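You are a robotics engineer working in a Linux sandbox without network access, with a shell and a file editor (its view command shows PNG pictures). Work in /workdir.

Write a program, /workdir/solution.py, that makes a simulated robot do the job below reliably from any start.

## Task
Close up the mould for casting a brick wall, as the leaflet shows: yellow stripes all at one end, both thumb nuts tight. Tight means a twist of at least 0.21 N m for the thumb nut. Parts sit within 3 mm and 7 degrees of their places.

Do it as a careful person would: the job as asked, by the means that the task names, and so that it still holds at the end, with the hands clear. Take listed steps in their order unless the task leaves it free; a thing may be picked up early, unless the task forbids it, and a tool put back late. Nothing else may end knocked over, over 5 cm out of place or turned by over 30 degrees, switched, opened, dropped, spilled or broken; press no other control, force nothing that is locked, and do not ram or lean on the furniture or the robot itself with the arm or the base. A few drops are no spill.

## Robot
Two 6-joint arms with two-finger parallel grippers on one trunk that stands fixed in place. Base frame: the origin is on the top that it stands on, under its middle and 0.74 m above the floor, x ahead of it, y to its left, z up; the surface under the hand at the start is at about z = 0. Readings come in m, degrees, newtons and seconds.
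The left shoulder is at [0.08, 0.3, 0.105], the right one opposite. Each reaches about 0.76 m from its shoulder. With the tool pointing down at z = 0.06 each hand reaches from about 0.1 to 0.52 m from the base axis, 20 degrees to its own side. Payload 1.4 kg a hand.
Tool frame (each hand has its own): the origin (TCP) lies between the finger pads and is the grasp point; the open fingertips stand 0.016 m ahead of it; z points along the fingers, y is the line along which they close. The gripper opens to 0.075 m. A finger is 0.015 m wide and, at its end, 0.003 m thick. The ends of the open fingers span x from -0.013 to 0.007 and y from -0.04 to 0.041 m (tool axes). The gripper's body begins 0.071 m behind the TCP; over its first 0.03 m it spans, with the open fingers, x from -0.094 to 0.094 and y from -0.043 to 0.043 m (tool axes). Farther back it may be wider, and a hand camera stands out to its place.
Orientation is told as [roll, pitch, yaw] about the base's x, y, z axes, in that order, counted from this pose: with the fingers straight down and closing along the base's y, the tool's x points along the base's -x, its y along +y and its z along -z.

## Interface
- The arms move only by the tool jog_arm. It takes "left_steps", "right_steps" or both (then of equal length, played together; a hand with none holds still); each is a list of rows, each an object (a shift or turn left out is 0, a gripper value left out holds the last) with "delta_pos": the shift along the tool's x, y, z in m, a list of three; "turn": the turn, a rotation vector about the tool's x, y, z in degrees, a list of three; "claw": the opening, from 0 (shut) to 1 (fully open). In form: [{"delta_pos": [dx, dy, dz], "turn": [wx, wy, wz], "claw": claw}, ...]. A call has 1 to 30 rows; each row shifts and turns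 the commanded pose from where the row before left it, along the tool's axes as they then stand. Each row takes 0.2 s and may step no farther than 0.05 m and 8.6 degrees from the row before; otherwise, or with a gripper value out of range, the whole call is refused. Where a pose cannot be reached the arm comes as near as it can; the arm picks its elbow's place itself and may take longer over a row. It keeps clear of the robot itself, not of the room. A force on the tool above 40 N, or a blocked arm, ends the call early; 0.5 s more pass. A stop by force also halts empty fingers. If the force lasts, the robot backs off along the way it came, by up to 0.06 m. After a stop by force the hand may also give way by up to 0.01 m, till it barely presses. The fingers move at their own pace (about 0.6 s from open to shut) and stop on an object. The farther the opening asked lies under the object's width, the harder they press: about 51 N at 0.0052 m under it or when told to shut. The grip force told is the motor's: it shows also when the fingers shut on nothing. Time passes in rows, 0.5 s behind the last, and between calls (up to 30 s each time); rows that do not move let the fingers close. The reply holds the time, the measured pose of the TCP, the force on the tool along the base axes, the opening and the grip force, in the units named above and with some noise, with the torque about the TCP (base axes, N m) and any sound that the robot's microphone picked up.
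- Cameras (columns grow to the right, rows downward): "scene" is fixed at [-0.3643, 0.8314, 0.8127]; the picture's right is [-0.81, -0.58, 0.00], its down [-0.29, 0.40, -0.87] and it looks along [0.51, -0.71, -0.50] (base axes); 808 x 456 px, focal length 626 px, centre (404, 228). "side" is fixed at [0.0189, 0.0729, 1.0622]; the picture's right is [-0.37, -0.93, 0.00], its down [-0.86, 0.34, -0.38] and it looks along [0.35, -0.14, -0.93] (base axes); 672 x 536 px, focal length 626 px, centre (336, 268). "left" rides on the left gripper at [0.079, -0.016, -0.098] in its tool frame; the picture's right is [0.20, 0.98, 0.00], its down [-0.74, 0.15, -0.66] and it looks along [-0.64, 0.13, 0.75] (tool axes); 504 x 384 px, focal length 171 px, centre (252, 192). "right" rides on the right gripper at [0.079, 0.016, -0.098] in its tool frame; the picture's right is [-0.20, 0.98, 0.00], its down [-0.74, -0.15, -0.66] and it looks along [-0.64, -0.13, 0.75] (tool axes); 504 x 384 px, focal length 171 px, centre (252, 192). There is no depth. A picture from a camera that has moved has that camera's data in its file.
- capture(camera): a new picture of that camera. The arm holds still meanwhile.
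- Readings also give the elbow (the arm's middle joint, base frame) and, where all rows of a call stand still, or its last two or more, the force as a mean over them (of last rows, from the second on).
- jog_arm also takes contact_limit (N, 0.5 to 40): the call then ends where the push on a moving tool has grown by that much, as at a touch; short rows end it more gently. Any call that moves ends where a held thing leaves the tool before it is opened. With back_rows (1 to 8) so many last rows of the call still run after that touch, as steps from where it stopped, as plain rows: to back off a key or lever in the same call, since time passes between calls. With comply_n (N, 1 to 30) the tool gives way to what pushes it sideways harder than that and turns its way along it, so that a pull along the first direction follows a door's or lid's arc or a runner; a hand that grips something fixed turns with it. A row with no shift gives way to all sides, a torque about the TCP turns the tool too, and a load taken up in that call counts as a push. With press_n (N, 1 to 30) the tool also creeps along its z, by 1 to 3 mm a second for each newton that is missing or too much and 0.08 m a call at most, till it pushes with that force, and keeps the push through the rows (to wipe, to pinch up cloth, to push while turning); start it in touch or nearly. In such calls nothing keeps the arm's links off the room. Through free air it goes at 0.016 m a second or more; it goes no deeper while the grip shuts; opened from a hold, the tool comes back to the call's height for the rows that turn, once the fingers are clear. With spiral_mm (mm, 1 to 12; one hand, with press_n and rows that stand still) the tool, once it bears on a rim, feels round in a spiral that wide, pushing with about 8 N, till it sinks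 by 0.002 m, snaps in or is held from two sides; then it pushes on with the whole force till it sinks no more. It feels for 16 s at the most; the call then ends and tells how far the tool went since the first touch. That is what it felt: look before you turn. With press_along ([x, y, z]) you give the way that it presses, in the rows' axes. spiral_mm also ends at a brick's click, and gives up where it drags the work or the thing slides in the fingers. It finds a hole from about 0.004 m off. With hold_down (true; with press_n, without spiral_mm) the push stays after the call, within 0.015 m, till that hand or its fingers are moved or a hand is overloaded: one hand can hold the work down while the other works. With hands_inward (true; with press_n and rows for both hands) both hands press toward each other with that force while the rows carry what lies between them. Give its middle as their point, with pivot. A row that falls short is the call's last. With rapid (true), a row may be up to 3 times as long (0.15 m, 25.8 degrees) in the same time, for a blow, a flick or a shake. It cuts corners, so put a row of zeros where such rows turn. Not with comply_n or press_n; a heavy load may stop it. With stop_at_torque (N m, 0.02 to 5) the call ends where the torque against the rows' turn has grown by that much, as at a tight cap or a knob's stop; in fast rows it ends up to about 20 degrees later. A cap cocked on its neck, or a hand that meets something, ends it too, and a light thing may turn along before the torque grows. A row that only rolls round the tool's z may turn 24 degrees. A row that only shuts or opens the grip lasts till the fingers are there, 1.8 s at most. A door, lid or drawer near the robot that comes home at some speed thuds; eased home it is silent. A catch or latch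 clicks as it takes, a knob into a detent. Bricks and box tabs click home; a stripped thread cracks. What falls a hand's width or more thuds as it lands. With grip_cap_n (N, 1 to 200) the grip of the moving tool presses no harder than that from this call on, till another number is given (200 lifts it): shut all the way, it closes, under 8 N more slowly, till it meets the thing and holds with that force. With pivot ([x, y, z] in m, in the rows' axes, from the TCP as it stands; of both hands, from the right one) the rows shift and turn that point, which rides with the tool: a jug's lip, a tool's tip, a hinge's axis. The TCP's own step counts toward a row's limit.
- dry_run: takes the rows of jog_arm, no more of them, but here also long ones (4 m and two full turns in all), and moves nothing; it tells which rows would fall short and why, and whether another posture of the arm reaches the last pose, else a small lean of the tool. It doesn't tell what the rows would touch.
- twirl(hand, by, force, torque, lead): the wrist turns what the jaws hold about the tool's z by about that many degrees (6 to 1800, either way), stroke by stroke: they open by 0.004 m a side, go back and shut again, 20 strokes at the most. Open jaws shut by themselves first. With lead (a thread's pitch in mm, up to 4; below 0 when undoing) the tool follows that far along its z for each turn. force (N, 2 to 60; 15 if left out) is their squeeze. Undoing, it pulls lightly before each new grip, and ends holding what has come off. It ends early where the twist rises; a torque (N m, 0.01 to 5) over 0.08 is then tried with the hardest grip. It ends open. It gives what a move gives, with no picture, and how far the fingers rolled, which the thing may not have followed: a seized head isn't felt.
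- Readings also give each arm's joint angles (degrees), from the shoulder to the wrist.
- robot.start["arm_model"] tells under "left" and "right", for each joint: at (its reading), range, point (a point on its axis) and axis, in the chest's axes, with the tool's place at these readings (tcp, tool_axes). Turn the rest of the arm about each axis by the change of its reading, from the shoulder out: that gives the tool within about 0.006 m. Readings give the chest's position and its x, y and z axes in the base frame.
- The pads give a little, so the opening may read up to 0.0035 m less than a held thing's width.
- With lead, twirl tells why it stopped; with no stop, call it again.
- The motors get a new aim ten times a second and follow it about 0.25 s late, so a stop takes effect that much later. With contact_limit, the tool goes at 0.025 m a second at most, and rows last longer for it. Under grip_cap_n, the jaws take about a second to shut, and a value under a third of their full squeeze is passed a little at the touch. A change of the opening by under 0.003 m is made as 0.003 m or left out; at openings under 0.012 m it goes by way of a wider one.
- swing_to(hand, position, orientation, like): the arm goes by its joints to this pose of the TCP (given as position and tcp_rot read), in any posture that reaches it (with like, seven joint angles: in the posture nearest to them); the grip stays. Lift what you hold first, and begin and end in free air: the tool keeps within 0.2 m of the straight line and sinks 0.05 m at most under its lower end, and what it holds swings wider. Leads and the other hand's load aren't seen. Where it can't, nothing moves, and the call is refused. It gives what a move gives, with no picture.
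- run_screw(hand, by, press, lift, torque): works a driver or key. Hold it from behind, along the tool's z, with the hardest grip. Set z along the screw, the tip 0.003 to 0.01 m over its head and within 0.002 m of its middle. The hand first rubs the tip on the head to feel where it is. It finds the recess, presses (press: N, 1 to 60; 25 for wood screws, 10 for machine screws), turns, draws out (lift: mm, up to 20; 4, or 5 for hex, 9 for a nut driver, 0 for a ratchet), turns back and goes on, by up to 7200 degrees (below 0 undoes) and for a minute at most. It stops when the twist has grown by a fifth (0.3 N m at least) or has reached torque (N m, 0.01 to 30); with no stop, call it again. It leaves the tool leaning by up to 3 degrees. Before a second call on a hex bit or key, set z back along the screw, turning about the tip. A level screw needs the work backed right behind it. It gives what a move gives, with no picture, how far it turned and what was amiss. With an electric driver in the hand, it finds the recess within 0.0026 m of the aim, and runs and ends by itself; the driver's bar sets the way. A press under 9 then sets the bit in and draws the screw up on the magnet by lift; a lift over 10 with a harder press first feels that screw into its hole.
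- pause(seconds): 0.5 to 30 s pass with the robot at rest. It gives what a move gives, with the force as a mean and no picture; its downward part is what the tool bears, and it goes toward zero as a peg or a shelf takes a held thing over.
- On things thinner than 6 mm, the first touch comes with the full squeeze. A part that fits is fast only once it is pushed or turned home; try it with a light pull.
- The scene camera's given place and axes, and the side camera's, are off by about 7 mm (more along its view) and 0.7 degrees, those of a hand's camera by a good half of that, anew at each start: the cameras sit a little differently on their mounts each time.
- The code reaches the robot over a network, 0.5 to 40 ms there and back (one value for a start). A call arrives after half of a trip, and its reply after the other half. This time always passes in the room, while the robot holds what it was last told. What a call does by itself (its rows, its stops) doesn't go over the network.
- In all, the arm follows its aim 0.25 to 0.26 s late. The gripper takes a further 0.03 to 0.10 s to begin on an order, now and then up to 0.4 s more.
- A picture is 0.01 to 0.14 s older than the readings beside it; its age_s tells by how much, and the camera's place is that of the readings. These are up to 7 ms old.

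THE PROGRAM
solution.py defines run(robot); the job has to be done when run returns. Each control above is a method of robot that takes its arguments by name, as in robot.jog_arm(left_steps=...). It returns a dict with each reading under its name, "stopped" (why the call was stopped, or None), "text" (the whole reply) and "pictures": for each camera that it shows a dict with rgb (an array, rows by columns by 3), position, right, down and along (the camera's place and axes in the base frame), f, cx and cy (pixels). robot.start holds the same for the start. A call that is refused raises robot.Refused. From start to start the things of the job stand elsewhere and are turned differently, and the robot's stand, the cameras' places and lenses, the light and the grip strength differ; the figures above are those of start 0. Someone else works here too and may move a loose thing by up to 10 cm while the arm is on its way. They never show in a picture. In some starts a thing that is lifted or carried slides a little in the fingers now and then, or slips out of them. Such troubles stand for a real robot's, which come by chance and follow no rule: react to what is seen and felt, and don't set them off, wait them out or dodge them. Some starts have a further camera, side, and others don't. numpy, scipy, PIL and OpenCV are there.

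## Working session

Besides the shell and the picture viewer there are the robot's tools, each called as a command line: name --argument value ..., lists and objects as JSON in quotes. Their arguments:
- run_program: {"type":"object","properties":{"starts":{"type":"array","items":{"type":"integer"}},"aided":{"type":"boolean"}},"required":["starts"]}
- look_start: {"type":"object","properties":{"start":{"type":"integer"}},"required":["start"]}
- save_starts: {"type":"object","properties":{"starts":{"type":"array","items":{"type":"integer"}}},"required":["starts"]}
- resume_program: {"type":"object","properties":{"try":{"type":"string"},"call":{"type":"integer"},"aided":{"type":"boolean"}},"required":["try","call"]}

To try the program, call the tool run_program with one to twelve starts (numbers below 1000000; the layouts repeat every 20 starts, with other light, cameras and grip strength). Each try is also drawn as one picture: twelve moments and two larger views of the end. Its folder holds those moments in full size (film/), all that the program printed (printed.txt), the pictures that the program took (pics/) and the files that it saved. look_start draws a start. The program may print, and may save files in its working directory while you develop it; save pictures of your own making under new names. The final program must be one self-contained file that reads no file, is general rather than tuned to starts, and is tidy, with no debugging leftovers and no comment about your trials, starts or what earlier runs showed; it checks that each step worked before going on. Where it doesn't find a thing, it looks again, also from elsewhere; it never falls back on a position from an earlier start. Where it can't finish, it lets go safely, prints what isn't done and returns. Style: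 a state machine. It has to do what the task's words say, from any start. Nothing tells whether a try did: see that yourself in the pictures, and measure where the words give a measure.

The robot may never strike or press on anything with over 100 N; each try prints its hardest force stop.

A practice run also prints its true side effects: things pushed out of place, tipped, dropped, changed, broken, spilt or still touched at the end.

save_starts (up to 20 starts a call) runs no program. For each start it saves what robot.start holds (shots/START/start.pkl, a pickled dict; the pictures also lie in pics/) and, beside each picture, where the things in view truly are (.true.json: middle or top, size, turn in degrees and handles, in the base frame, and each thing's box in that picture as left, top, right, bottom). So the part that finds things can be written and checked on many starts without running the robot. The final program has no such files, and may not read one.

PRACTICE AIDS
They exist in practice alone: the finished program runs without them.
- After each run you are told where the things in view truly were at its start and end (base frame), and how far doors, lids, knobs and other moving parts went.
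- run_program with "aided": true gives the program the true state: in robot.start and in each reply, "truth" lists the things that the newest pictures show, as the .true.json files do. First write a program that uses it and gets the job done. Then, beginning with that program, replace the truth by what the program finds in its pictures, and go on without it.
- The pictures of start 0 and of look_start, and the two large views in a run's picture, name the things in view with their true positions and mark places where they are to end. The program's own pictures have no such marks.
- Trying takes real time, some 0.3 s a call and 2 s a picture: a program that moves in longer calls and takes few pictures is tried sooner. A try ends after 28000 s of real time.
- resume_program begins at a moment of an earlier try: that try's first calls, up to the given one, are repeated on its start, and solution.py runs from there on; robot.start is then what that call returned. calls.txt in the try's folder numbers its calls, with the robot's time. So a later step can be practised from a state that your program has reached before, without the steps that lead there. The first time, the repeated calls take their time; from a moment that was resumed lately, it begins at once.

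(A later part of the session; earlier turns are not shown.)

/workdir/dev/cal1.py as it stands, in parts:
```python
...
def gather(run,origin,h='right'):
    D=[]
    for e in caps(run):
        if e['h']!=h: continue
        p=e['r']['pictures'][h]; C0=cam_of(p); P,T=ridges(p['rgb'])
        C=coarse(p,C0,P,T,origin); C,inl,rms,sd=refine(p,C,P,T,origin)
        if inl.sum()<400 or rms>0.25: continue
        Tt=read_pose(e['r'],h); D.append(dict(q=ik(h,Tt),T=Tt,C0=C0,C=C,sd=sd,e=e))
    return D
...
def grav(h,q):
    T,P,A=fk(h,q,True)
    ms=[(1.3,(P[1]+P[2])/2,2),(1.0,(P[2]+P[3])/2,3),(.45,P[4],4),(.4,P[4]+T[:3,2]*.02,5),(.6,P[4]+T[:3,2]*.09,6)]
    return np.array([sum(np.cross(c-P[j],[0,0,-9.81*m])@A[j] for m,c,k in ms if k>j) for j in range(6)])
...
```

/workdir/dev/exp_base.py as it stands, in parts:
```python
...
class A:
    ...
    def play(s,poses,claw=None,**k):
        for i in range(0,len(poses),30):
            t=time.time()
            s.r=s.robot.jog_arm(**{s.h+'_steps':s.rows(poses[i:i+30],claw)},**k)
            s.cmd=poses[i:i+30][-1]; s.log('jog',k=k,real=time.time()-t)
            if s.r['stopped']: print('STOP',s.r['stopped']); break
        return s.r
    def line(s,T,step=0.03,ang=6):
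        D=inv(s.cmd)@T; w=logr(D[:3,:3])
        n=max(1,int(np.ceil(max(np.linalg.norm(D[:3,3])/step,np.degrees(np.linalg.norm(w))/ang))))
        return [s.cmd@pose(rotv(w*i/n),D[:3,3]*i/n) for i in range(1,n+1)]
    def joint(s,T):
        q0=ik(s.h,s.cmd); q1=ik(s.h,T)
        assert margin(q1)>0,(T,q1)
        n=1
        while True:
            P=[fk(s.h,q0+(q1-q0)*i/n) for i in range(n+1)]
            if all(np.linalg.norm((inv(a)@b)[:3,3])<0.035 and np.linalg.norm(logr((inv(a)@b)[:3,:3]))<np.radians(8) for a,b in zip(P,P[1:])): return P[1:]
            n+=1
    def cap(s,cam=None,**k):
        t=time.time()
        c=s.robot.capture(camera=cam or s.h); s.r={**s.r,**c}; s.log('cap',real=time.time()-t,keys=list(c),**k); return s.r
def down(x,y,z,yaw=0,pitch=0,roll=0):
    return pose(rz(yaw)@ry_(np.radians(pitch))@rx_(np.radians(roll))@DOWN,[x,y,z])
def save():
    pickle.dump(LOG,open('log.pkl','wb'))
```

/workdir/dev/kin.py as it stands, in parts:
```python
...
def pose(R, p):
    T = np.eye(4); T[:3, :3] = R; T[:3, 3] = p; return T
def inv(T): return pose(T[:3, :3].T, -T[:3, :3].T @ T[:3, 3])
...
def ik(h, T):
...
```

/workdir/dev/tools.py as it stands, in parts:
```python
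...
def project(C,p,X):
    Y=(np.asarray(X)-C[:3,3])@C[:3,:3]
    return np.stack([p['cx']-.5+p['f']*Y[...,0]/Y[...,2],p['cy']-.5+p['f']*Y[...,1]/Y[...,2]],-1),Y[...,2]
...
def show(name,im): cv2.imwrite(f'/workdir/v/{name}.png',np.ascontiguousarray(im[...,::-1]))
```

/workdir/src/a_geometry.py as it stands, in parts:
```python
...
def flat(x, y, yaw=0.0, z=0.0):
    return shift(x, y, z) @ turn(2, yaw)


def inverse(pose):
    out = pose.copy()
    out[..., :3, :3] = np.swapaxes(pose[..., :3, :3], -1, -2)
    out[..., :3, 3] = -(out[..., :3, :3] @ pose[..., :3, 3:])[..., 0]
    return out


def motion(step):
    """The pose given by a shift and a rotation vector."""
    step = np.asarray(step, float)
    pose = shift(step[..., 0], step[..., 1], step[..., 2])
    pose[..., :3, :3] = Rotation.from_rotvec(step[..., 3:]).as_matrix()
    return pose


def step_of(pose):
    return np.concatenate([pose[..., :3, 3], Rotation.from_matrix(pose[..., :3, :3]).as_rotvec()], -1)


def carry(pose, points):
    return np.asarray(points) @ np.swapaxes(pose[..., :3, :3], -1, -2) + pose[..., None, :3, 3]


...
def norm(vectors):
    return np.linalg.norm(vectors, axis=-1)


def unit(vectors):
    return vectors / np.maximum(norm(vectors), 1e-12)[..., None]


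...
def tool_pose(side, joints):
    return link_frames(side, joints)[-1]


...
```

run_program --starts '[5,25,45]'

```text
start 5: the program ran to its end; ended at 209 s after 220 calls; force stops 0; side effects: none; picture: runs/006_start5/film.png
truly, at the start (base frame, m): mould clamp base middle [0.256, -0.323, 0.04], turned 86.0 degrees; lower mould half middle [0.193, -0.143, 0.009], turned 8.0 degrees; window core middle [0.401, -0.18, 0.013], turned -97.0 degrees; door core middle [0.314, -0.157, 0.013], turned -170.0 degrees; window core middle [0.161, -0.263, 0.013], turned 101.0 degrees; round vent core middle [0.35, 0.001, 0.013], turned 57.0 degrees; upper mould half middle [0.449, -0.063, 0.008], turned -86.0 degrees; plywood clamp plate middle [0.43, -0.325, 0.015], turned -90.0 degrees; pressure collar middle [0.473, -0.565, 0.005], turned 60.0 degrees; pressure collar middle [0.127, -0.457, 0.005], turned 73.0 degrees; pouring cup middle [0.125, -0.543, 0.018], turned 109.0 degrees; air riser middle [0.364, -0.286, 0.019], turned 104.0 degrees; air riser middle [0.07, -0.538, 0.019], turned 32.0 degrees; thumb nut middle [0.235, -0.49, 0.008], turned 53.0 degrees; thumb nut middle [0.336, -0.515, 0.008], turned 64.0 degrees; water butt middle [0.475, 0.266, 0.015], turned -90.0 degrees
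truly, at the end (base frame, m): mould clamp base middle [0.256, -0.323, 0.04], turned 86.0 degrees; lower mould half middle [0.193, -0.143, 0.009], turned 8.0 degrees; window core middle [0.401, -0.18, 0.013], turned -97.0 degrees; door core middle [0.314, -0.157, 0.013], turned -170.0 degrees; window core middle [0.161, -0.263, 0.013], turned 101.0 degrees; round vent core middle [0.35, 0.001, 0.013], turned 57.0 degrees; upper mould half middle [0.449, -0.063, 0.008], turned -86.0 degrees; plywood clamp plate middle [0.43, -0.325, 0.015], turned -90.0 degrees; pressure collar middle [0.473, -0.565, 0.005], turned 60.0 degrees; pressure collar middle [0.127, -0.457, 0.005], turned 73.0 degrees; pouring cup middle [0.125, -0.543, 0.018], turned 109.0 degrees; air riser middle [0.364, -0.286, 0.019], turned 104.0 degrees; air riser middle [0.07, -0.538, 0.019], turned 32.0 degrees; thumb nut middle [0.235, -0.49, 0.008], turned 53.0 degrees; thumb nut middle [0.336, -0.515, 0.008], turned 64.0 degrees; water butt middle [0.475, 0.266, 0.015], turned -90.0 degrees

start 25: the program ran to its end; ended at 211 s after 220 calls; force stops 0; side effects: none; picture: runs/006_start25/film.png
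truly, at the start (base frame, m): mould clamp base middle [0.256, -0.323, 0.04], turned 86.0 degrees; lower mould half middle [0.193, -0.143, 0.009], turned 8.0 degrees; window core middle [0.401, -0.18, 0.013], turned -97.0 degrees; door core middle [0.314, -0.157, 0.013], turned -170.0 degrees; window core middle [0.161, -0.263, 0.013], turned 101.0 degrees; round vent core middle [0.35, 0.001, 0.013], turned 57.0 degrees; upper mould half middle [0.449, -0.063, 0.008], turned -86.0 degrees; plywood clamp plate middle [0.43, -0.325, 0.015], turned -90.0 degrees; pressure collar middle [0.473, -0.565, 0.005], turned 60.0 degrees; pressure collar middle [0.127, -0.457, 0.005], turned 73.0 degrees; pouring cup middle [0.125, -0.543, 0.018], turned 109.0 degrees; air riser middle [0.364, -0.286, 0.019], turned 104.0 degrees; air riser middle [0.07, -0.538, 0.019], turned 32.0 degrees; thumb nut middle [0.235, -0.49, 0.008], turned 53.0 degrees; thumb nut middle [0.336, -0.515, 0.008], turned 64.0 degrees; water butt middle [0.475, 0.266, 0.015], turned -90.0 degrees
truly, at the end (base frame, m): mould clamp base middle [0.256, -0.323, 0.04], turned 86.0 degrees; lower mould half middle [0.193, -0.143, 0.009], turned 8.0 degrees; window core middle [0.401, -0.18, 0.013], turned -97.0 degrees; door core middle [0.314, -0.157, 0.013], turned -170.0 degrees; window core middle [0.161, -0.263, 0.013], turned 101.0 degrees; round vent core middle [0.35, 0.001, 0.013], turned 57.0 degrees; upper mould half middle [0.449, -0.063, 0.008], turned -86.0 degrees; plywood clamp plate middle [0.43, -0.325, 0.015], turned -90.0 degrees; pressure collar middle [0.473, -0.565, 0.005], turned 60.0 degrees; pressure collar middle [0.127, -0.457, 0.005], turned 73.0 degrees; pouring cup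 middle [0.125, -0.543, 0.018], turned 109.0 degrees; air riser middle [0.364, -0.286, 0.019], turned 104.0 degrees; air riser middle [0.07, -0.538, 0.019], turned 32.0 degrees; thumb nut middle [0.235, -0.49, 0.008], turned 53.0 degrees; thumb nut middle [0.336, -0.515, 0.008], turned 64.0 degrees; water butt middle [0.475, 0.266, 0.015], turned -90.0 degrees

start 45: the program ran to its end; ended at 210 s after 220 calls; force stops 0; side effects: none; picture: runs/006_start45/film.png
truly, at the start (base frame, m): mould clamp base middle [0.256, -0.323, 0.04], turned 86.0 degrees; lower mould half middle [0.193, -0.143, 0.009], turned 8.0 degrees; window core middle [0.401, -0.18, 0.013], turned -97.0 degrees; door core middle [0.314, -0.157, 0.013], turned -170.0 degrees; window core middle [0.161, -0.263, 0.013], turned 101.0 degrees; round vent core middle [0.35, 0.001, 0.013], turned 57.0 degrees; upper mould half middle [0.449, -0.063, 0.008], turned -86.0 degrees; plywood clamp plate middle [0.43, -0.325, 0.015], turned -90.0 degrees; pressure collar middle [0.473, -0.565, 0.005], turned 60.0 degrees; pressure collar middle [0.127, -0.457, 0.005], turned 73.0 degrees; pouring cup middle [0.125, -0.543, 0.018], turned 109.0 degrees; air riser middle [0.364, -0.286, 0.019], turned 104.0 degrees; air riser middle [0.07, -0.538, 0.019], turned 32.0 degrees; thumb nut middle [0.235, -0.49, 0.008], turned 53.0 degrees; thumb nut middle [0.336, -0.515, 0.008], turned 64.0 degrees; water butt middle [0.475, 0.266, 0.015], turned -90.0 degrees
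truly, at the end (base frame, m): mould clamp base middle [0.256, -0.323, 0.04], turned 86.0 degrees; lower mould half middle [0.193, -0.143, 0.009], turned 8.0 degrees; window core middle [0.401, -0.18, 0.013], turned -97.0 degrees; door core middle [0.314, -0.157, 0.013], turned -170.0 degrees; window core middle [0.161, -0.263, 0.013], turned 101.0 degrees; round vent core middle [0.35, 0.001, 0.013], turned 57.0 degrees; upper mould half middle [0.449, -0.063, 0.008], turned -86.0 degrees; plywood clamp plate middle [0.43, -0.325, 0.015], turned -90.0 degrees; pressure collar middle [0.473, -0.565, 0.005], turned 60.0 degrees; pressure collar middle [0.127, -0.457, 0.005], turned 73.0 degrees; pouring cup middle [0.125, -0.543, 0.018], turned 109.0 degrees; air riser middle [0.364, -0.286, 0.019], turned 104.0 degrees; air riser middle [0.07, -0.538, 0.019], turned 32.0 degrees; thumb nut middle [0.235, -0.49, 0.008], turned 53.0 degrees; thumb nut middle [0.336, -0.515, 0.008], turned 64.0 degrees; water butt middle [0.475, 0.266, 0.015], turned -90.0 degrees
```

```bash
ls /workdir/runs
```

```text
002_start1
003_start0
004_start0
005_start3
006_start25
006_start45
006_start5
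```

```bash
cd /workdir/dev; cat > cal2.py <<'E'
from cal1 import *
import sys; sys.path.insert(0,'../src')
import a_geometry as G
def load(run):
    f=f'/workdir/runs/{run}/fix.pkl'
    if os.path.exists(f): return pickle.load(open(f,'rb'))
    D=gather(run,(.247,-.015))
    for d in D: d['dq']=d['e']['dq']; d['qc']=ik('right',d['e']['cmd']); d.pop('e')
    pickle.dump(D,open(f,'wb')); return D
def setup(run):
    D=load(run)
    Q=np.array([d['q'] for d in D]); C=np.array([d['C'] for d in D]); M=np.mean([G.step_of(inv(d['T'])@d['C0']) for d in D],0)
    return D,Q,C,G.motion(M),np.array([grav('right',q) for q in Q]),np.array([d['dq'] for d in D])
if __name__=='__main__':
  for run in('006_start5','006_start25','006_start45'):
    D,Q,C,M,tau,dq=setup(run); print(run,len(D))
    def model(x,names):
        X=dict(zip(names,x.reshape(-1,6))); z=np.zeros(6); g=lambda k:X.get(k,z)
        q=Q+g('off')+g('flex')*tau+g('gain')*(Q-Q.mean(0))+g('sin')*np.sin(Q)+g('cos')*np.cos(Q)+g('sin2')*np.sin(2*Q)+g('cos2')*np.cos(2*Q)+g('dir')*np.tanh(dq/.01)+g('sg')*np.tanh(tau/.05)
        return G.motion(g('base'))@G.tool_pose('right',q)@M@G.motion(g('cam'))
    def res(x,names):
        P=model(x,names); e=np.c_[(C-P)[:,:3,3]*1000,np.degrees(G.step_of(C@G.inverse(P))[:,3:])*3]
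        return np.r_[e.ravel(),x*10]
    for names in(['off','cam','base'],['off','cam','base','flex'],['off','cam','base','gain'],['off','cam','base','dir'],['off','cam','base','sg'],['off','cam','base','sin','cos'],['off','cam','base','sin','cos','flex','dir','sg'],['off','cam','base','sin','cos','flex','dir','sg','sin2','cos2']):
        s=least_squares(res,np.zeros(6*len(names)),args=(names,),loss='soft_l1'); e=s.fun[:6*len(Q)].reshape(-1,6)/[1,1,1,3,3,3]
        print(names[3:],np.round(1.48*np.median(np.abs(e),0),2))
        if len(names) in(8,):
            for n,v in zip(names,s.x.reshape(-1,6)): print('   ',n,np.round(v*([1000]*3+[57.3]*3) if n in('cam','base') else v*57.3,2))
E
python3 cal2.py
```

```text
006_start5 110
[] [0.43 0.52 0.41 0.15 0.16 0.15]
['flex'] [0.4  0.49 0.3  0.07 0.1  0.15]
['gain'] [0.38 0.48 0.32 0.07 0.12 0.13]
['dir'] [0.42 0.48 0.35 0.13 0.17 0.15]
['sg'] [0.51 0.48 0.37 0.09 0.15 0.14]
['sin', 'cos'] [0.38 0.5  0.33 0.07 0.12 0.13]
['sin', 'cos', 'flex', 'dir', 'sg'] [0.38 0.46 0.26 0.06 0.08 0.13]
    off [-0.28 -0.3   0.53 -1.11 -0.76  1.04]
    cam [-3.12 -0.81 -1.08  0.37 -0.85  0.65]
    base [11.07 -1.52  0.22 -0.05 -0.64 -0.1 ]
    sin [ 0.11 -0.61  0.11 -0.17 -0.13  0.01]
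    cos [ 0.08  0.14 -0.01 -0.27  0.52  0.  ]
    flex [-0.    0.13 -0.08  0.46  0.07 -0.  ]
    dir [-0.04 -0.03  0.   -0.01 -0.04 -0.04]
    sg [-0.   -0.3   0.53  0.07  0.02  0.  ]
['sin', 'cos', 'flex', 'dir', 'sg', 'sin2', 'cos2'] [0.37 0.47 0.26 0.06 0.08 0.13]
006_start25 106
[] [0.54 0.55 0.31 0.14 0.18 0.15]
['flex'] [0.48 0.52 0.35 0.08 0.11 0.13]
['gain'] [0.48 0.52 0.35 0.08 0.13 0.13]
['dir'] [0.53 0.58 0.27 0.11 0.2  0.13]
['sg'] [0.59 0.56 0.3  0.08 0.17 0.13]
['sin', 'cos'] [0.45 0.52 0.29 0.07 0.12 0.13]
['sin', 'cos', 'flex', 'dir', 'sg'] [0.49 0.48 0.26 0.07 0.11 0.14]
    off [-0.23 -0.43  0.74 -1.63 -0.94  0.95]
    cam [ 1.14 -2.5  -0.31  0.02 -0.52  0.79]
    base [10.81 -1.61  1.29 -0.05 -0.68 -0.05]
    sin [ 0.08 -0.4  -0.09  0.13  0.04  0.01]
    cos [-0.03  0.55 -0.02 -0.22  0.81  0.  ]
    flex [ 0.    0.11 -0.09  0.5  -0.38  0.  ]
    dir [-0.03 -0.02  0.   -0.01 -0.03 -0.04]
    sg [ 0.   -0.43  0.74  0.1   0.    0.  ]
['sin', 'cos', 'flex', 'dir', 'sg', 'sin2', 'cos2'] [0.48 0.49 0.25 0.07 0.11 0.12]
006_start45 109
[] [0.5  0.58 0.51 0.14 0.15 0.16]
['flex'] [0.5  0.55 0.4  0.08 0.1  0.16]
['gain'] [0.44 0.52 0.35 0.08 0.1  0.14]
['dir'] [0.48 0.51 0.47 0.12 0.14 0.15]
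['sg'] [0.61 0.54 0.55 0.09 0.15 0.16]
['sin', 'cos'] [0.42 0.53 0.33 0.07 0.1  0.14]
['sin', 'cos', 'flex', 'dir', 'sg'] [0.47 0.44 0.34 0.07 0.09 0.13]
    off [-0.25 -0.15  0.5  -0.95 -1.03  1.08]
    cam [ 2.8  -4.17 -4.52 -0.17 -0.61  0.86]
    base [10.89 -1.57 -0.36 -0.04 -0.67 -0.07]
    sin [ 0.1  -0.4   0.   -0.26  0.16  0.  ]
    cos [ 0.01  0.12  0.11 -0.11  0.92 -0.02]
    flex [-0.    0.08 -0.07  0.4  -0.77 -0.  ]
    dir [-0.06 -0.05 -0.03 -0.03 -0.05 -0.07]
    sg [ 0.   -0.15  0.5   0.09  0.04  0.  ]
['sin', 'cos', 'flex', 'dir', 'sg', 'sin2', 'cos2'] [0.45 0.44 0.34 0.08 0.09 0.13]
```

```bash
cd /workdir/dev; cat > views.py <<'E'
from cal1 import *
import sys; sys.path.insert(0,'../src')
import a_geometry as G
def posed(run,origin,h='right'):
    f=f'/workdir/runs/{run}/posed.pkl'
    if not os.path.exists(f):
        pickle.dump([(d['e']['r']['pictures'][h],d['C']) for d in gather(run,origin,h)],open(f,'wb'))
    return pickle.load(open(f,'rb'))
def fuse(V,O,hx,hy,res,maxd=0.27,mincos=0.6):
    xs=np.arange(-hx,hx,res)+res/2; ys=np.arange(hy,-hy,-res)-res/2
    X=G.carry(O,np.stack([*np.meshgrid(xs,ys),np.zeros((len(ys),len(xs)))],-1).reshape(-1,3)).reshape(len(ys),len(xs),3)
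    acc=np.zeros(X.shape,np.float32); W=np.zeros(X.shape[:2],np.float32)
    for p,C in V:
        uv,d=project(C,p,X); D=C[:3,3]-X; r=G.norm(D)
        fing=(uv[...,1]>150)&(uv[...,0]>110)&(uv[...,0]<420)
        w=((d>0.02)&(r<maxd)&(D@O[:3,2]/r>mincos)&(uv[...,0]>2)&(uv[...,0]<501)&(uv[...,1]>2)&(uv[...,1]<381)&~fing)/np.maximum(d,.05)**4
        if w.max()==0: continue
        acc+=cv2.remap(p['rgb'],uv.astype(np.float32),None,cv2.INTER_CUBIC)*w[...,None]; W+=w
    return np.clip(acc/np.maximum(W,1e-6)[...,None],0,255).astype(np.uint8)
def ticks(im,hx,hy,res,step=0.01):
    im=im.copy()
    for x in np.arange(-round(hx//step),hx//step+1)*step:
        u=int(round((x+hx)/res)); cv2.putText(im,'%d'%round(x*1000),(u-8,10),0,.35,(255,255,255))
        for y in np.arange(-round(hy//step),hy//step+1)*step:
            v=int(round((hy-y)/res)); cv2.drawMarker(im,(u,v),(0,255,0),0,3); cv2.putText(im,'%d'%round(y*1000),(0,v+4),0,.35,(255,255,255))
    return im
if __name__=='__main__':
    V=sum((posed(r,(.235,-.015)) for r in('006_start5','006_start25','006_start45')),[])
    d=np.radians; res=0.00015
    ims=[ticks(fuse(V,O,.125,hy,res),.125,hy,res) for O,hy in((G.flat(.256,-.323,d(86),.012),.048),(G.flat(.193,-.143,d(8),.018),.033),(G.flat(.449,-.063,d(-86),.016),.033),(G.flat(.43,-.325,d(-90),.02),.033))]
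    show('a',np.vstack(ims))
E
python3 views.py
```

```text
(no output)
```

View /workdir/v/a.png

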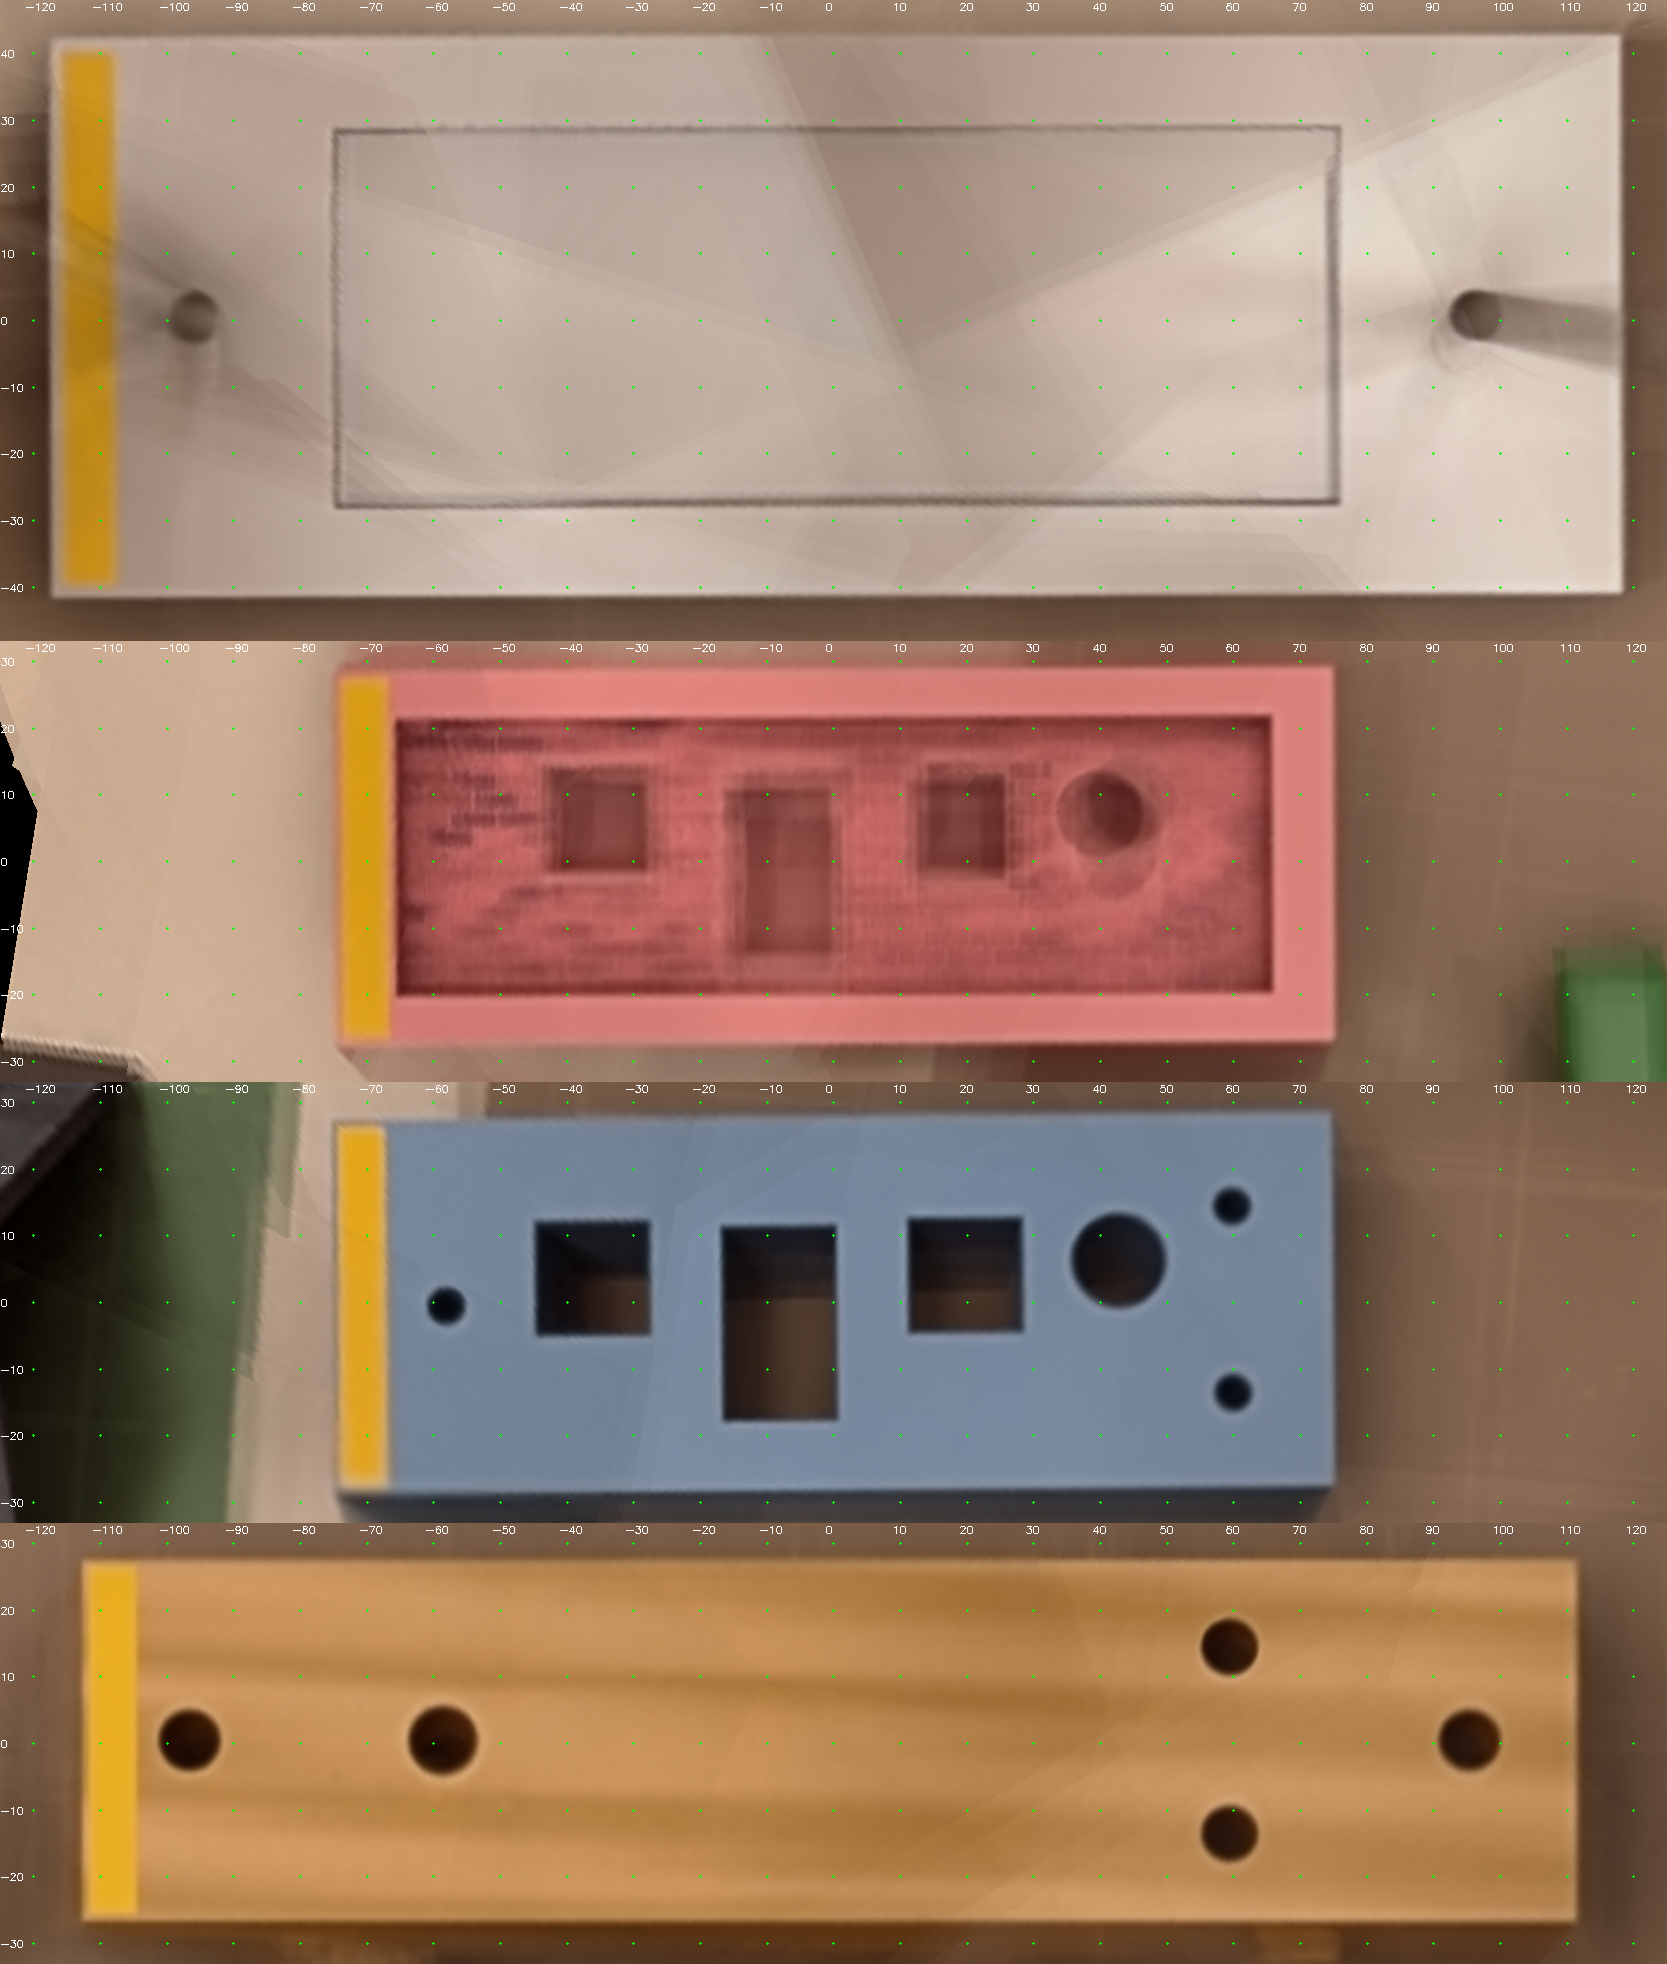

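```bash
cd /workdir/dev; python3 - <<'E'
from views import *
V=sum((posed(r,(.235,-.015)) for r in('006_start5','006_start25','006_start45')),[])
d=np.radians; res=0.00017
ims=[ticks(fuse(V,G.flat(.1925,-.1422,d(8),z),.08,.03,res),.08,.03,res) for z in(.013,.012,.011,.010)]
top=np.vstack([np.hstack(ims[:2]),np.hstack(ims[2:])])
objs=[(.401,-.18,.0125),(.314,-.157,.0125),(.35,.001,.0125),(.127,-.457,.005),(.125,-.543,.018),(.364,-.286,.019),(.235,-.49,.0075),(.2627,-.227,.06)]
rows=[]
for o in objs:
    c=[]
    for p,C in V:
        uv,dd=project(C,p,np.array(o)); D=C[:3,3]-o
        if dd>0.03 and 25<uv[0]<480 and 25<uv[1]<360 and not(uv[1]>130 and 100<uv[0]<430): c.append((dd*(0.3+D[2]/np.linalg.norm(D)),p,C))
    c.sort(key=lambda a:a[0]); row=[]
    for _,p,C in c[:12:3]:
        D=G.unit(C[:3,3]-o); ex=G.unit(np.cross([0,0,1],D)); ey=np.cross(D,ex); O=pose(np.c_[ex,ey,D],o)
        s=np.arange(-.0235,.0235,.0002)[:235]; X=G.carry(O,np.stack([*np.meshgrid(s,-s),np.zeros((len(s),len(s)))],-1).reshape(-1,3)).reshape(len(s),len(s),3)
        im=cv2.remap(p['rgb'],project(C,p,X)[0].astype(np.float32),None,cv2.INTER_CUBIC); cv2.putText(im,'%d'%np.degrees(np.arcsin(D[2])),(2,12),0,.4,(0,255,0)); row.append(im)
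    while len(row)<4: row.append(np.zeros((235,235,3),np.uint8))
    rows.append(np.hstack(row))
bot=np.vstack([np.hstack(rows[i:i+2]) for i in range(0,8,2)])
show('a',np.vstack([top[:,:1880],bot]))
E
```

```text
(no output)
```

View /workdir/v/a.png

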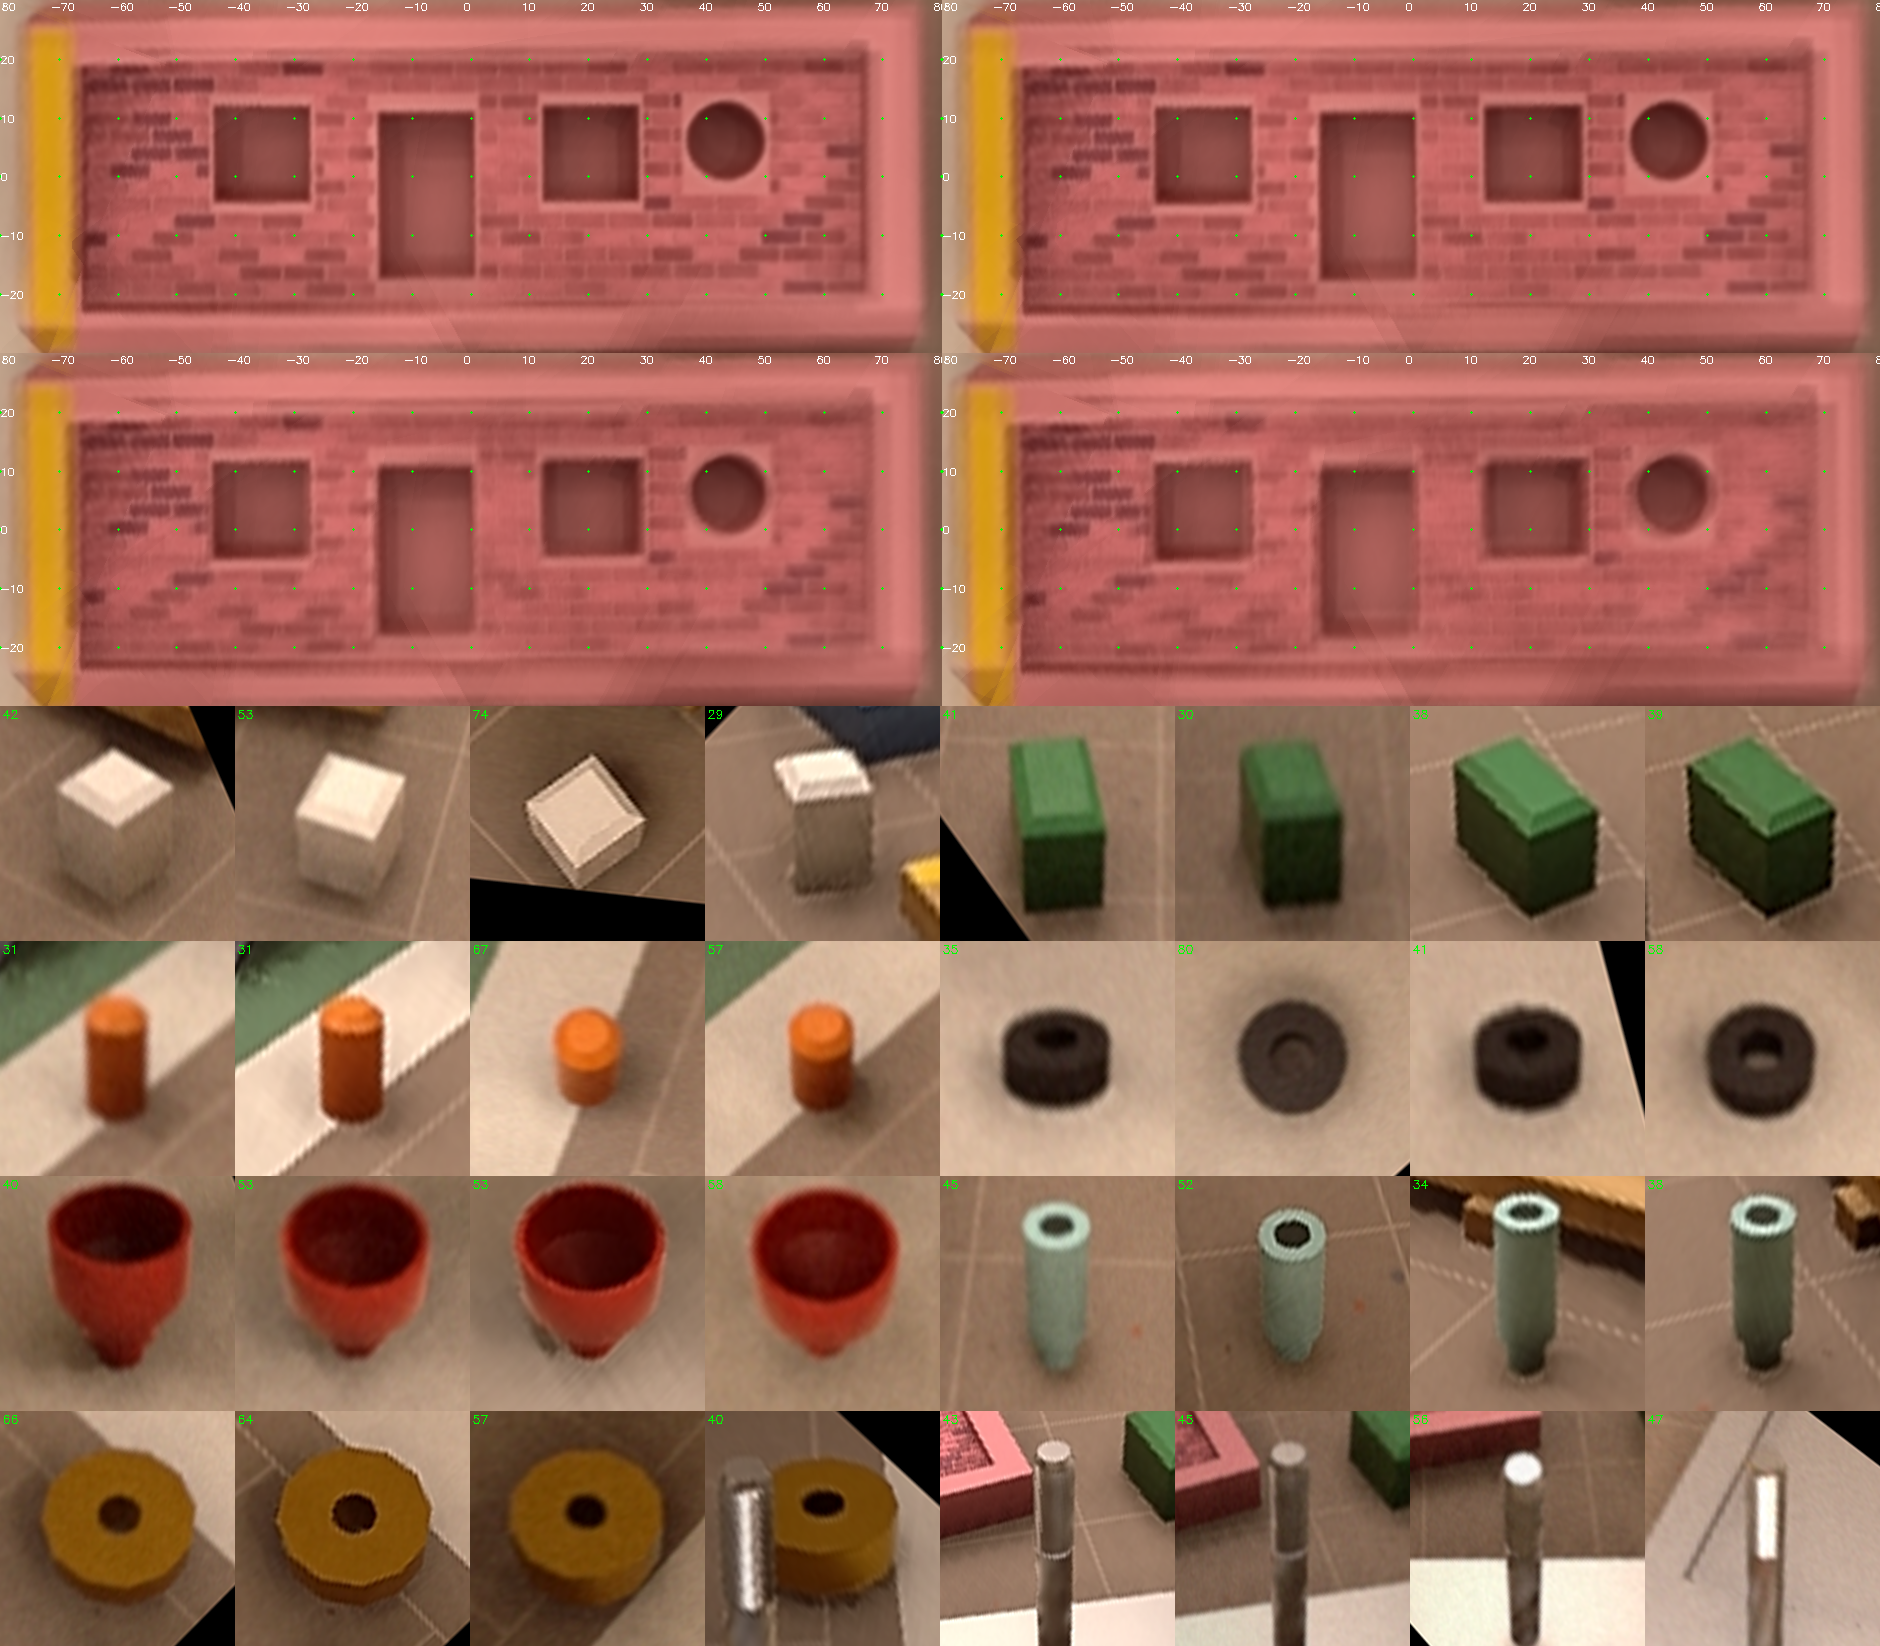

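```bash
cd /workdir/dev; python3 - <<'E'
from cal2 import *
for run in('006_start5','006_start25','006_start45'):
    D,Q,C,M,tau,dq=setup(run); Qc=np.array([d['qc'] for d in D]); e=np.degrees(Q-Qc)
    print(run,'mean',e.mean(0),'sd',e.std(0),'lag',(e*np.sign(dq)).mean(0))
    P=(G.tool_pose('right',Q)-G.tool_pose('right',Qc))[:,:3,3]*1000; print('   pos',P.mean(0),P.std(0),np.abs(P).max(0))
    print(np.round(e[[5,20,50,80,100]],2))
E
cat > e4.py <<'E'
def run(robot):
    a=A(robot,'right')
    def rep(tag): 
        r=a.r; print(tag,'cmd',np.round(a.cmd[:3,3]*1000,1),'err',np.round((a.T()[:3,3]-a.cmd[:3,3])*1000,1),'F',r['right_force'],r.get('right_mean force'),r['time_s'])
    try:
        x,y=0.30,-0.42+0.35
        a.play(a.joint(down(0.36,-0.3,0.13)));a.play(a.joint(down(x,y,0.13,40)));a.play(a.line(down(x,y,0.05,40))); rep('0'); a.cap()
        for d in ([.0004,0,0],[-.0004,0,0],[0,.0004,0],[0,-.0004,0],[0,0,-.0006],[0,0,.0006]):
            for i in range(6):
                T=a.cmd.copy(); T[:3,3]+=d; a.play([T]); rep(''); a.cap()
        a.play([a.cmd]*3,0)
        a.play(a.line(down(x,y,0.022,40))); rep('low'); a.cap()
        for i in range(14):
            T=a.cmd.copy(); T[2,3]-=.0012; a.play([T,T,T]); rep('dn'); a.cap()
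        a.play(a.line(down(x,y,0.03,40))); rep('up')
        r=a.play(a.line(down(x,y,0.0,40),step=.002),contact_limit=5); rep('cl'); print(r['text'][:300])
    finally: save()
E
cd ..; cat dev/kin.py dev/exp_base.py dev/e4.py > solution.py
```

```text
006_start5 mean [ 0.017  -0.0485 -0.0578  0.056  -0.0652 -0.0427] sd [0.2178 0.3241 0.4896 0.3402 0.2066 0.2808] lag [-0.0209 -0.0853 -0.0539 -0.0688 -0.1409 -0.1562]
   pos [-0.0932  0.1312  0.4883] [1.3112 1.204  1.24  ] [3.6234 3.6566 3.5637]
[[-0.57 -0.29  0.64 -0.36 -0.54 -0.68]
 [ 0.02 -0.16 -0.24  0.56 -0.2   0.11]
 [ 0.42 -0.25  0.16  0.15  0.02  0.18]
 [ 0.12 -0.19  0.36 -0.18  0.05 -0.07]
 [ 0.31  0.28 -0.75  0.45  0.02  0.13]]
006_start25 mean [ 0.0303 -0.121   0.0707  0.0228 -0.0738 -0.0306] sd [0.1201 0.2396 0.3    0.2127 0.2131 0.2358] lag [-0.0204 -0.1145 -0.0934 -0.0691 -0.1505 -0.1721]
   pos [-0.4561  0.2477  0.2952] [0.8276 0.7591 0.6635] [3.3655 2.3439 1.8861]
[[ 0.05 -0.14 -0.06  0.14 -0.16 -0.05]
 [ 0.16 -0.11  0.32  0.01 -0.06  0.16]
 [ 0.09 -0.33  0.5  -0.19 -0.13 -0.16]
 [-0.11 -0.32  0.19  0.09 -0.59 -0.01]
 [-0.11 -0.02  0.11  0.05 -0.22 -0.04]]
006_start45 mean [-0.0347  0.0479 -0.2282  0.1952 -0.1159 -0.0979] sd [0.1322 0.2676 0.3278 0.2311 0.2164 0.245 ] lag [-0.0161 -0.1037 -0.0563 -0.0653 -0.152  -0.1663]
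   pos [ 0.0565 -0.0155  0.7436] [0.8392 0.6797 0.746 ] [1.9153 1.8519 3.0233]
[[-0.06  0.   -0.42  0.5  -0.13 -0.01]
 [-0.21  0.08 -0.26  0.17 -0.42 -0.22]
 [-0.36 -0.27 -0.05  0.36 -0.54 -0.5 ]
 [-0.04  0.07 -0.39  0.27 -0.45 -0.38]
 [-0.14  0.31 -0.55  0.24 -0.22 -0.33]]
```

run_program --starts '[5]'

```text
start 5: the program ran to its end; ended at 52 s after 109 calls; force stops 0; side effects: none; picture: runs/007_start5/film.png
truly, at the start (base frame, m): mould clamp base middle [0.256, -0.323, 0.04], turned 86.0 degrees; lower mould half middle [0.193, -0.143, 0.009], turned 8.0 degrees; window core middle [0.401, -0.18, 0.013], turned -97.0 degrees; door core middle [0.314, -0.157, 0.013], turned -170.0 degrees; window core middle [0.161, -0.263, 0.013], turned 101.0 degrees; round vent core middle [0.35, 0.001, 0.013], turned 57.0 degrees; upper mould half middle [0.449, -0.063, 0.008], turned -86.0 degrees; plywood clamp plate middle [0.43, -0.325, 0.015], turned -90.0 degrees; pressure collar middle [0.473, -0.565, 0.005], turned 60.0 degrees; pressure collar middle [0.127, -0.457, 0.005], turned 73.0 degrees; pouring cup middle [0.125, -0.543, 0.018], turned 109.0 degrees; air riser middle [0.364, -0.286, 0.019], turned 104.0 degrees; air riser middle [0.07, -0.538, 0.019], turned 32.0 degrees; thumb nut middle [0.235, -0.49, 0.008], turned 53.0 degrees; thumb nut middle [0.336, -0.515, 0.008], turned 64.0 degrees; water butt middle [0.475, 0.266, 0.015], turned -90.0 degrees
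truly, at the end (base frame, m): mould clamp base middle [0.256, -0.323, 0.04], turned 86.0 degrees; lower mould half middle [0.193, -0.143, 0.009], turned 8.0 degrees; window core middle [0.401, -0.18, 0.013], turned -97.0 degrees; door core middle [0.314, -0.157, 0.013], turned -170.0 degrees; window core middle [0.161, -0.263, 0.013], turned 101.0 degrees; round vent core middle [0.35, 0.001, 0.013], turned 57.0 degrees; upper mould half middle [0.449, -0.063, 0.008], turned -86.0 degrees; plywood clamp plate middle [0.43, -0.325, 0.015], turned -90.0 degrees; pressure collar middle [0.473, -0.565, 0.005], turned 60.0 degrees; pressure collar middle [0.127, -0.457, 0.005], turned 73.0 degrees; pouring cup middle [0.125, -0.543, 0.018], turned 109.0 degrees; air riser middle [0.364, -0.286, 0.019], turned 104.0 degrees; air riser middle [0.07, -0.538, 0.019], turned 32.0 degrees; thumb nut middle [0.235, -0.49, 0.008], turned 53.0 degrees; thumb nut middle [0.336, -0.515, 0.008], turned 64.0 degrees; water butt middle [0.475, 0.266, 0.015], turned -90.0 degrees
e 25.9
 cmd [300.  -70.   46.4] err [-0.2 -0.2  0.4] F [-0.1, -0.4, 0.5] None 26.6
 cmd [300. -70.  47.] err [-0.2 -0.3 -0.2] F [0.9, -0.1, 0.4] None 27.4
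 cmd [300.  -70.   47.6] err [-0.3 -0.7 -0.4] F [-0.1, -0.2, -0.8] None 28.1
 cmd [300.  -70.   48.2] err [-0.2 -0.7 -1. ] F [0.4, -0.4, 0.7] None 28.9
 cmd [300.  -70.   48.8] err [ 0.4  0.  -0.3] F [-0.5, -0.7, 0.0] None 29.6
 cmd [300.  -70.   49.4] err [0.1 0.5 0.1] F [-1.3, -0.7, -0.9] None 30.4
 cmd [300. -70.  50.] err [0.  0.9 0.1] F [-0.4, -0.1, -1.3] None 31.1
low cmd [300. -70.  22.] err [-0.1  0.6 -0.2] F [1.2, -0.8, 1.8] None 33.4
dn cmd [300.  -70.   20.8] err [ 0.1 -0.3  0. ] F [0.4, -0.1, 0.5] [-0.28, 0.2, 0.69] 34.5
dn cmd [300.  -70.   19.6] err [-0.1 -0.3  1. ] F [-0.6, 0.6, 0.3] [0.03, 0.43, 0.5] 35.7
dn cmd [300.  -70.   18.4] err [-0.2 -0.2 -0.6] F [0.5, 0.0, 0.7] [-0.27, 0.29, 0.07] 36.8
dn cmd [300.  -70.   17.2] err [-0.2 -0.2  0.6] F [1.0, 0.1, 1.1] [0.17, 0.29, -0.05] 38.0
dn cmd [300. -70.  16.] err [-0.5 -0.3  1.1] F [1.4, 0.8, 1.3] [0.54, 0.4, 0.24] 39.1
dn cmd [300.  -70.   14.8] err [-0.1 -0.4  2. ] F [-0.8, -0.6, 1.2] [-1.38, -0.83, 1.39] 40.3
dn cmd [300.  -70.   13.6] err [-0.6  0.   3. ] F [-1.5, -1.6, 2.7] [-0.64, -1.06, 2.8] 41.4
dn cmd [300.  -70.   12.4] err [-0.7  0.   4.1] F [-0.4, -1.3, 7.3] [-0.35, -0.62, 7.71] 42.6
dn cmd [300.  -70.   11.2] err [-0.7  0.   5.3] F [-0.6, -0.2, 7.9] [-0.02, -0.61, 7.74] 43.7
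dn cmd [300. -70.  10.] err [-0.6 -0.2  6.4] F [2.1, 1.9, 11.4] [1.69, 1.84, 12.28] 44.9
dn cmd [300.  -70.    8.8] err [-0.5 -0.3  6.8] F [2.3, 2.3, 16.9] [2.4, 1.97, 17.75] 46.0
dn cmd [300.  -70.    7.6] err [-0.5 -0.4  7.8] F [2.2, 2.0, 19.0] [2.48, 2.35, 19.57] 47.2
dn cmd [300.  -70.    6.4] err [-0.7 -0.6  8.7] F [2.1, 2.8, 22.6] [2.26, 2.39, 21.74] 48.3
dn cmd [300.  -70.    5.2] err [-1.8 -0.7  9.6] F [2.2, 2.1, 22.6] [2.6, 1.9, 23.08] 49.4
up cmd [300. -70.  30.] err [-0.6  0.2 -3.1] F [-0.2, -0.2, -0.9] None 50.2
STOP stopped in row 9 (right hand): the force on the tool changed by as much as was asked; the commanded pose now lies on the row's line, as far along as the tool got
cl cmd [300. -70.   0.] err [ 0.6 -0.5 17.3] F [-0.9, -0.5, 0.6] None 52.5
time_s: 52.5
left_position: [0.3991, 0.2974, 0.1316]
left_tcp_rot: [-0.2, -0.3, 0.1]
left_force: [-0.4, 0.2, -0.5]
left_wrist_torque: [-0.03, -0.02, -0.02]
left_grip_width: 0.0749
left_gripper_force: 0.0
left_joint angles: [0.3, 24.9, 0.0, 72.6, 82.2, 89.8, 0.4]
left_elbow: [0.1908, 0.299, 0.344]
ri
```

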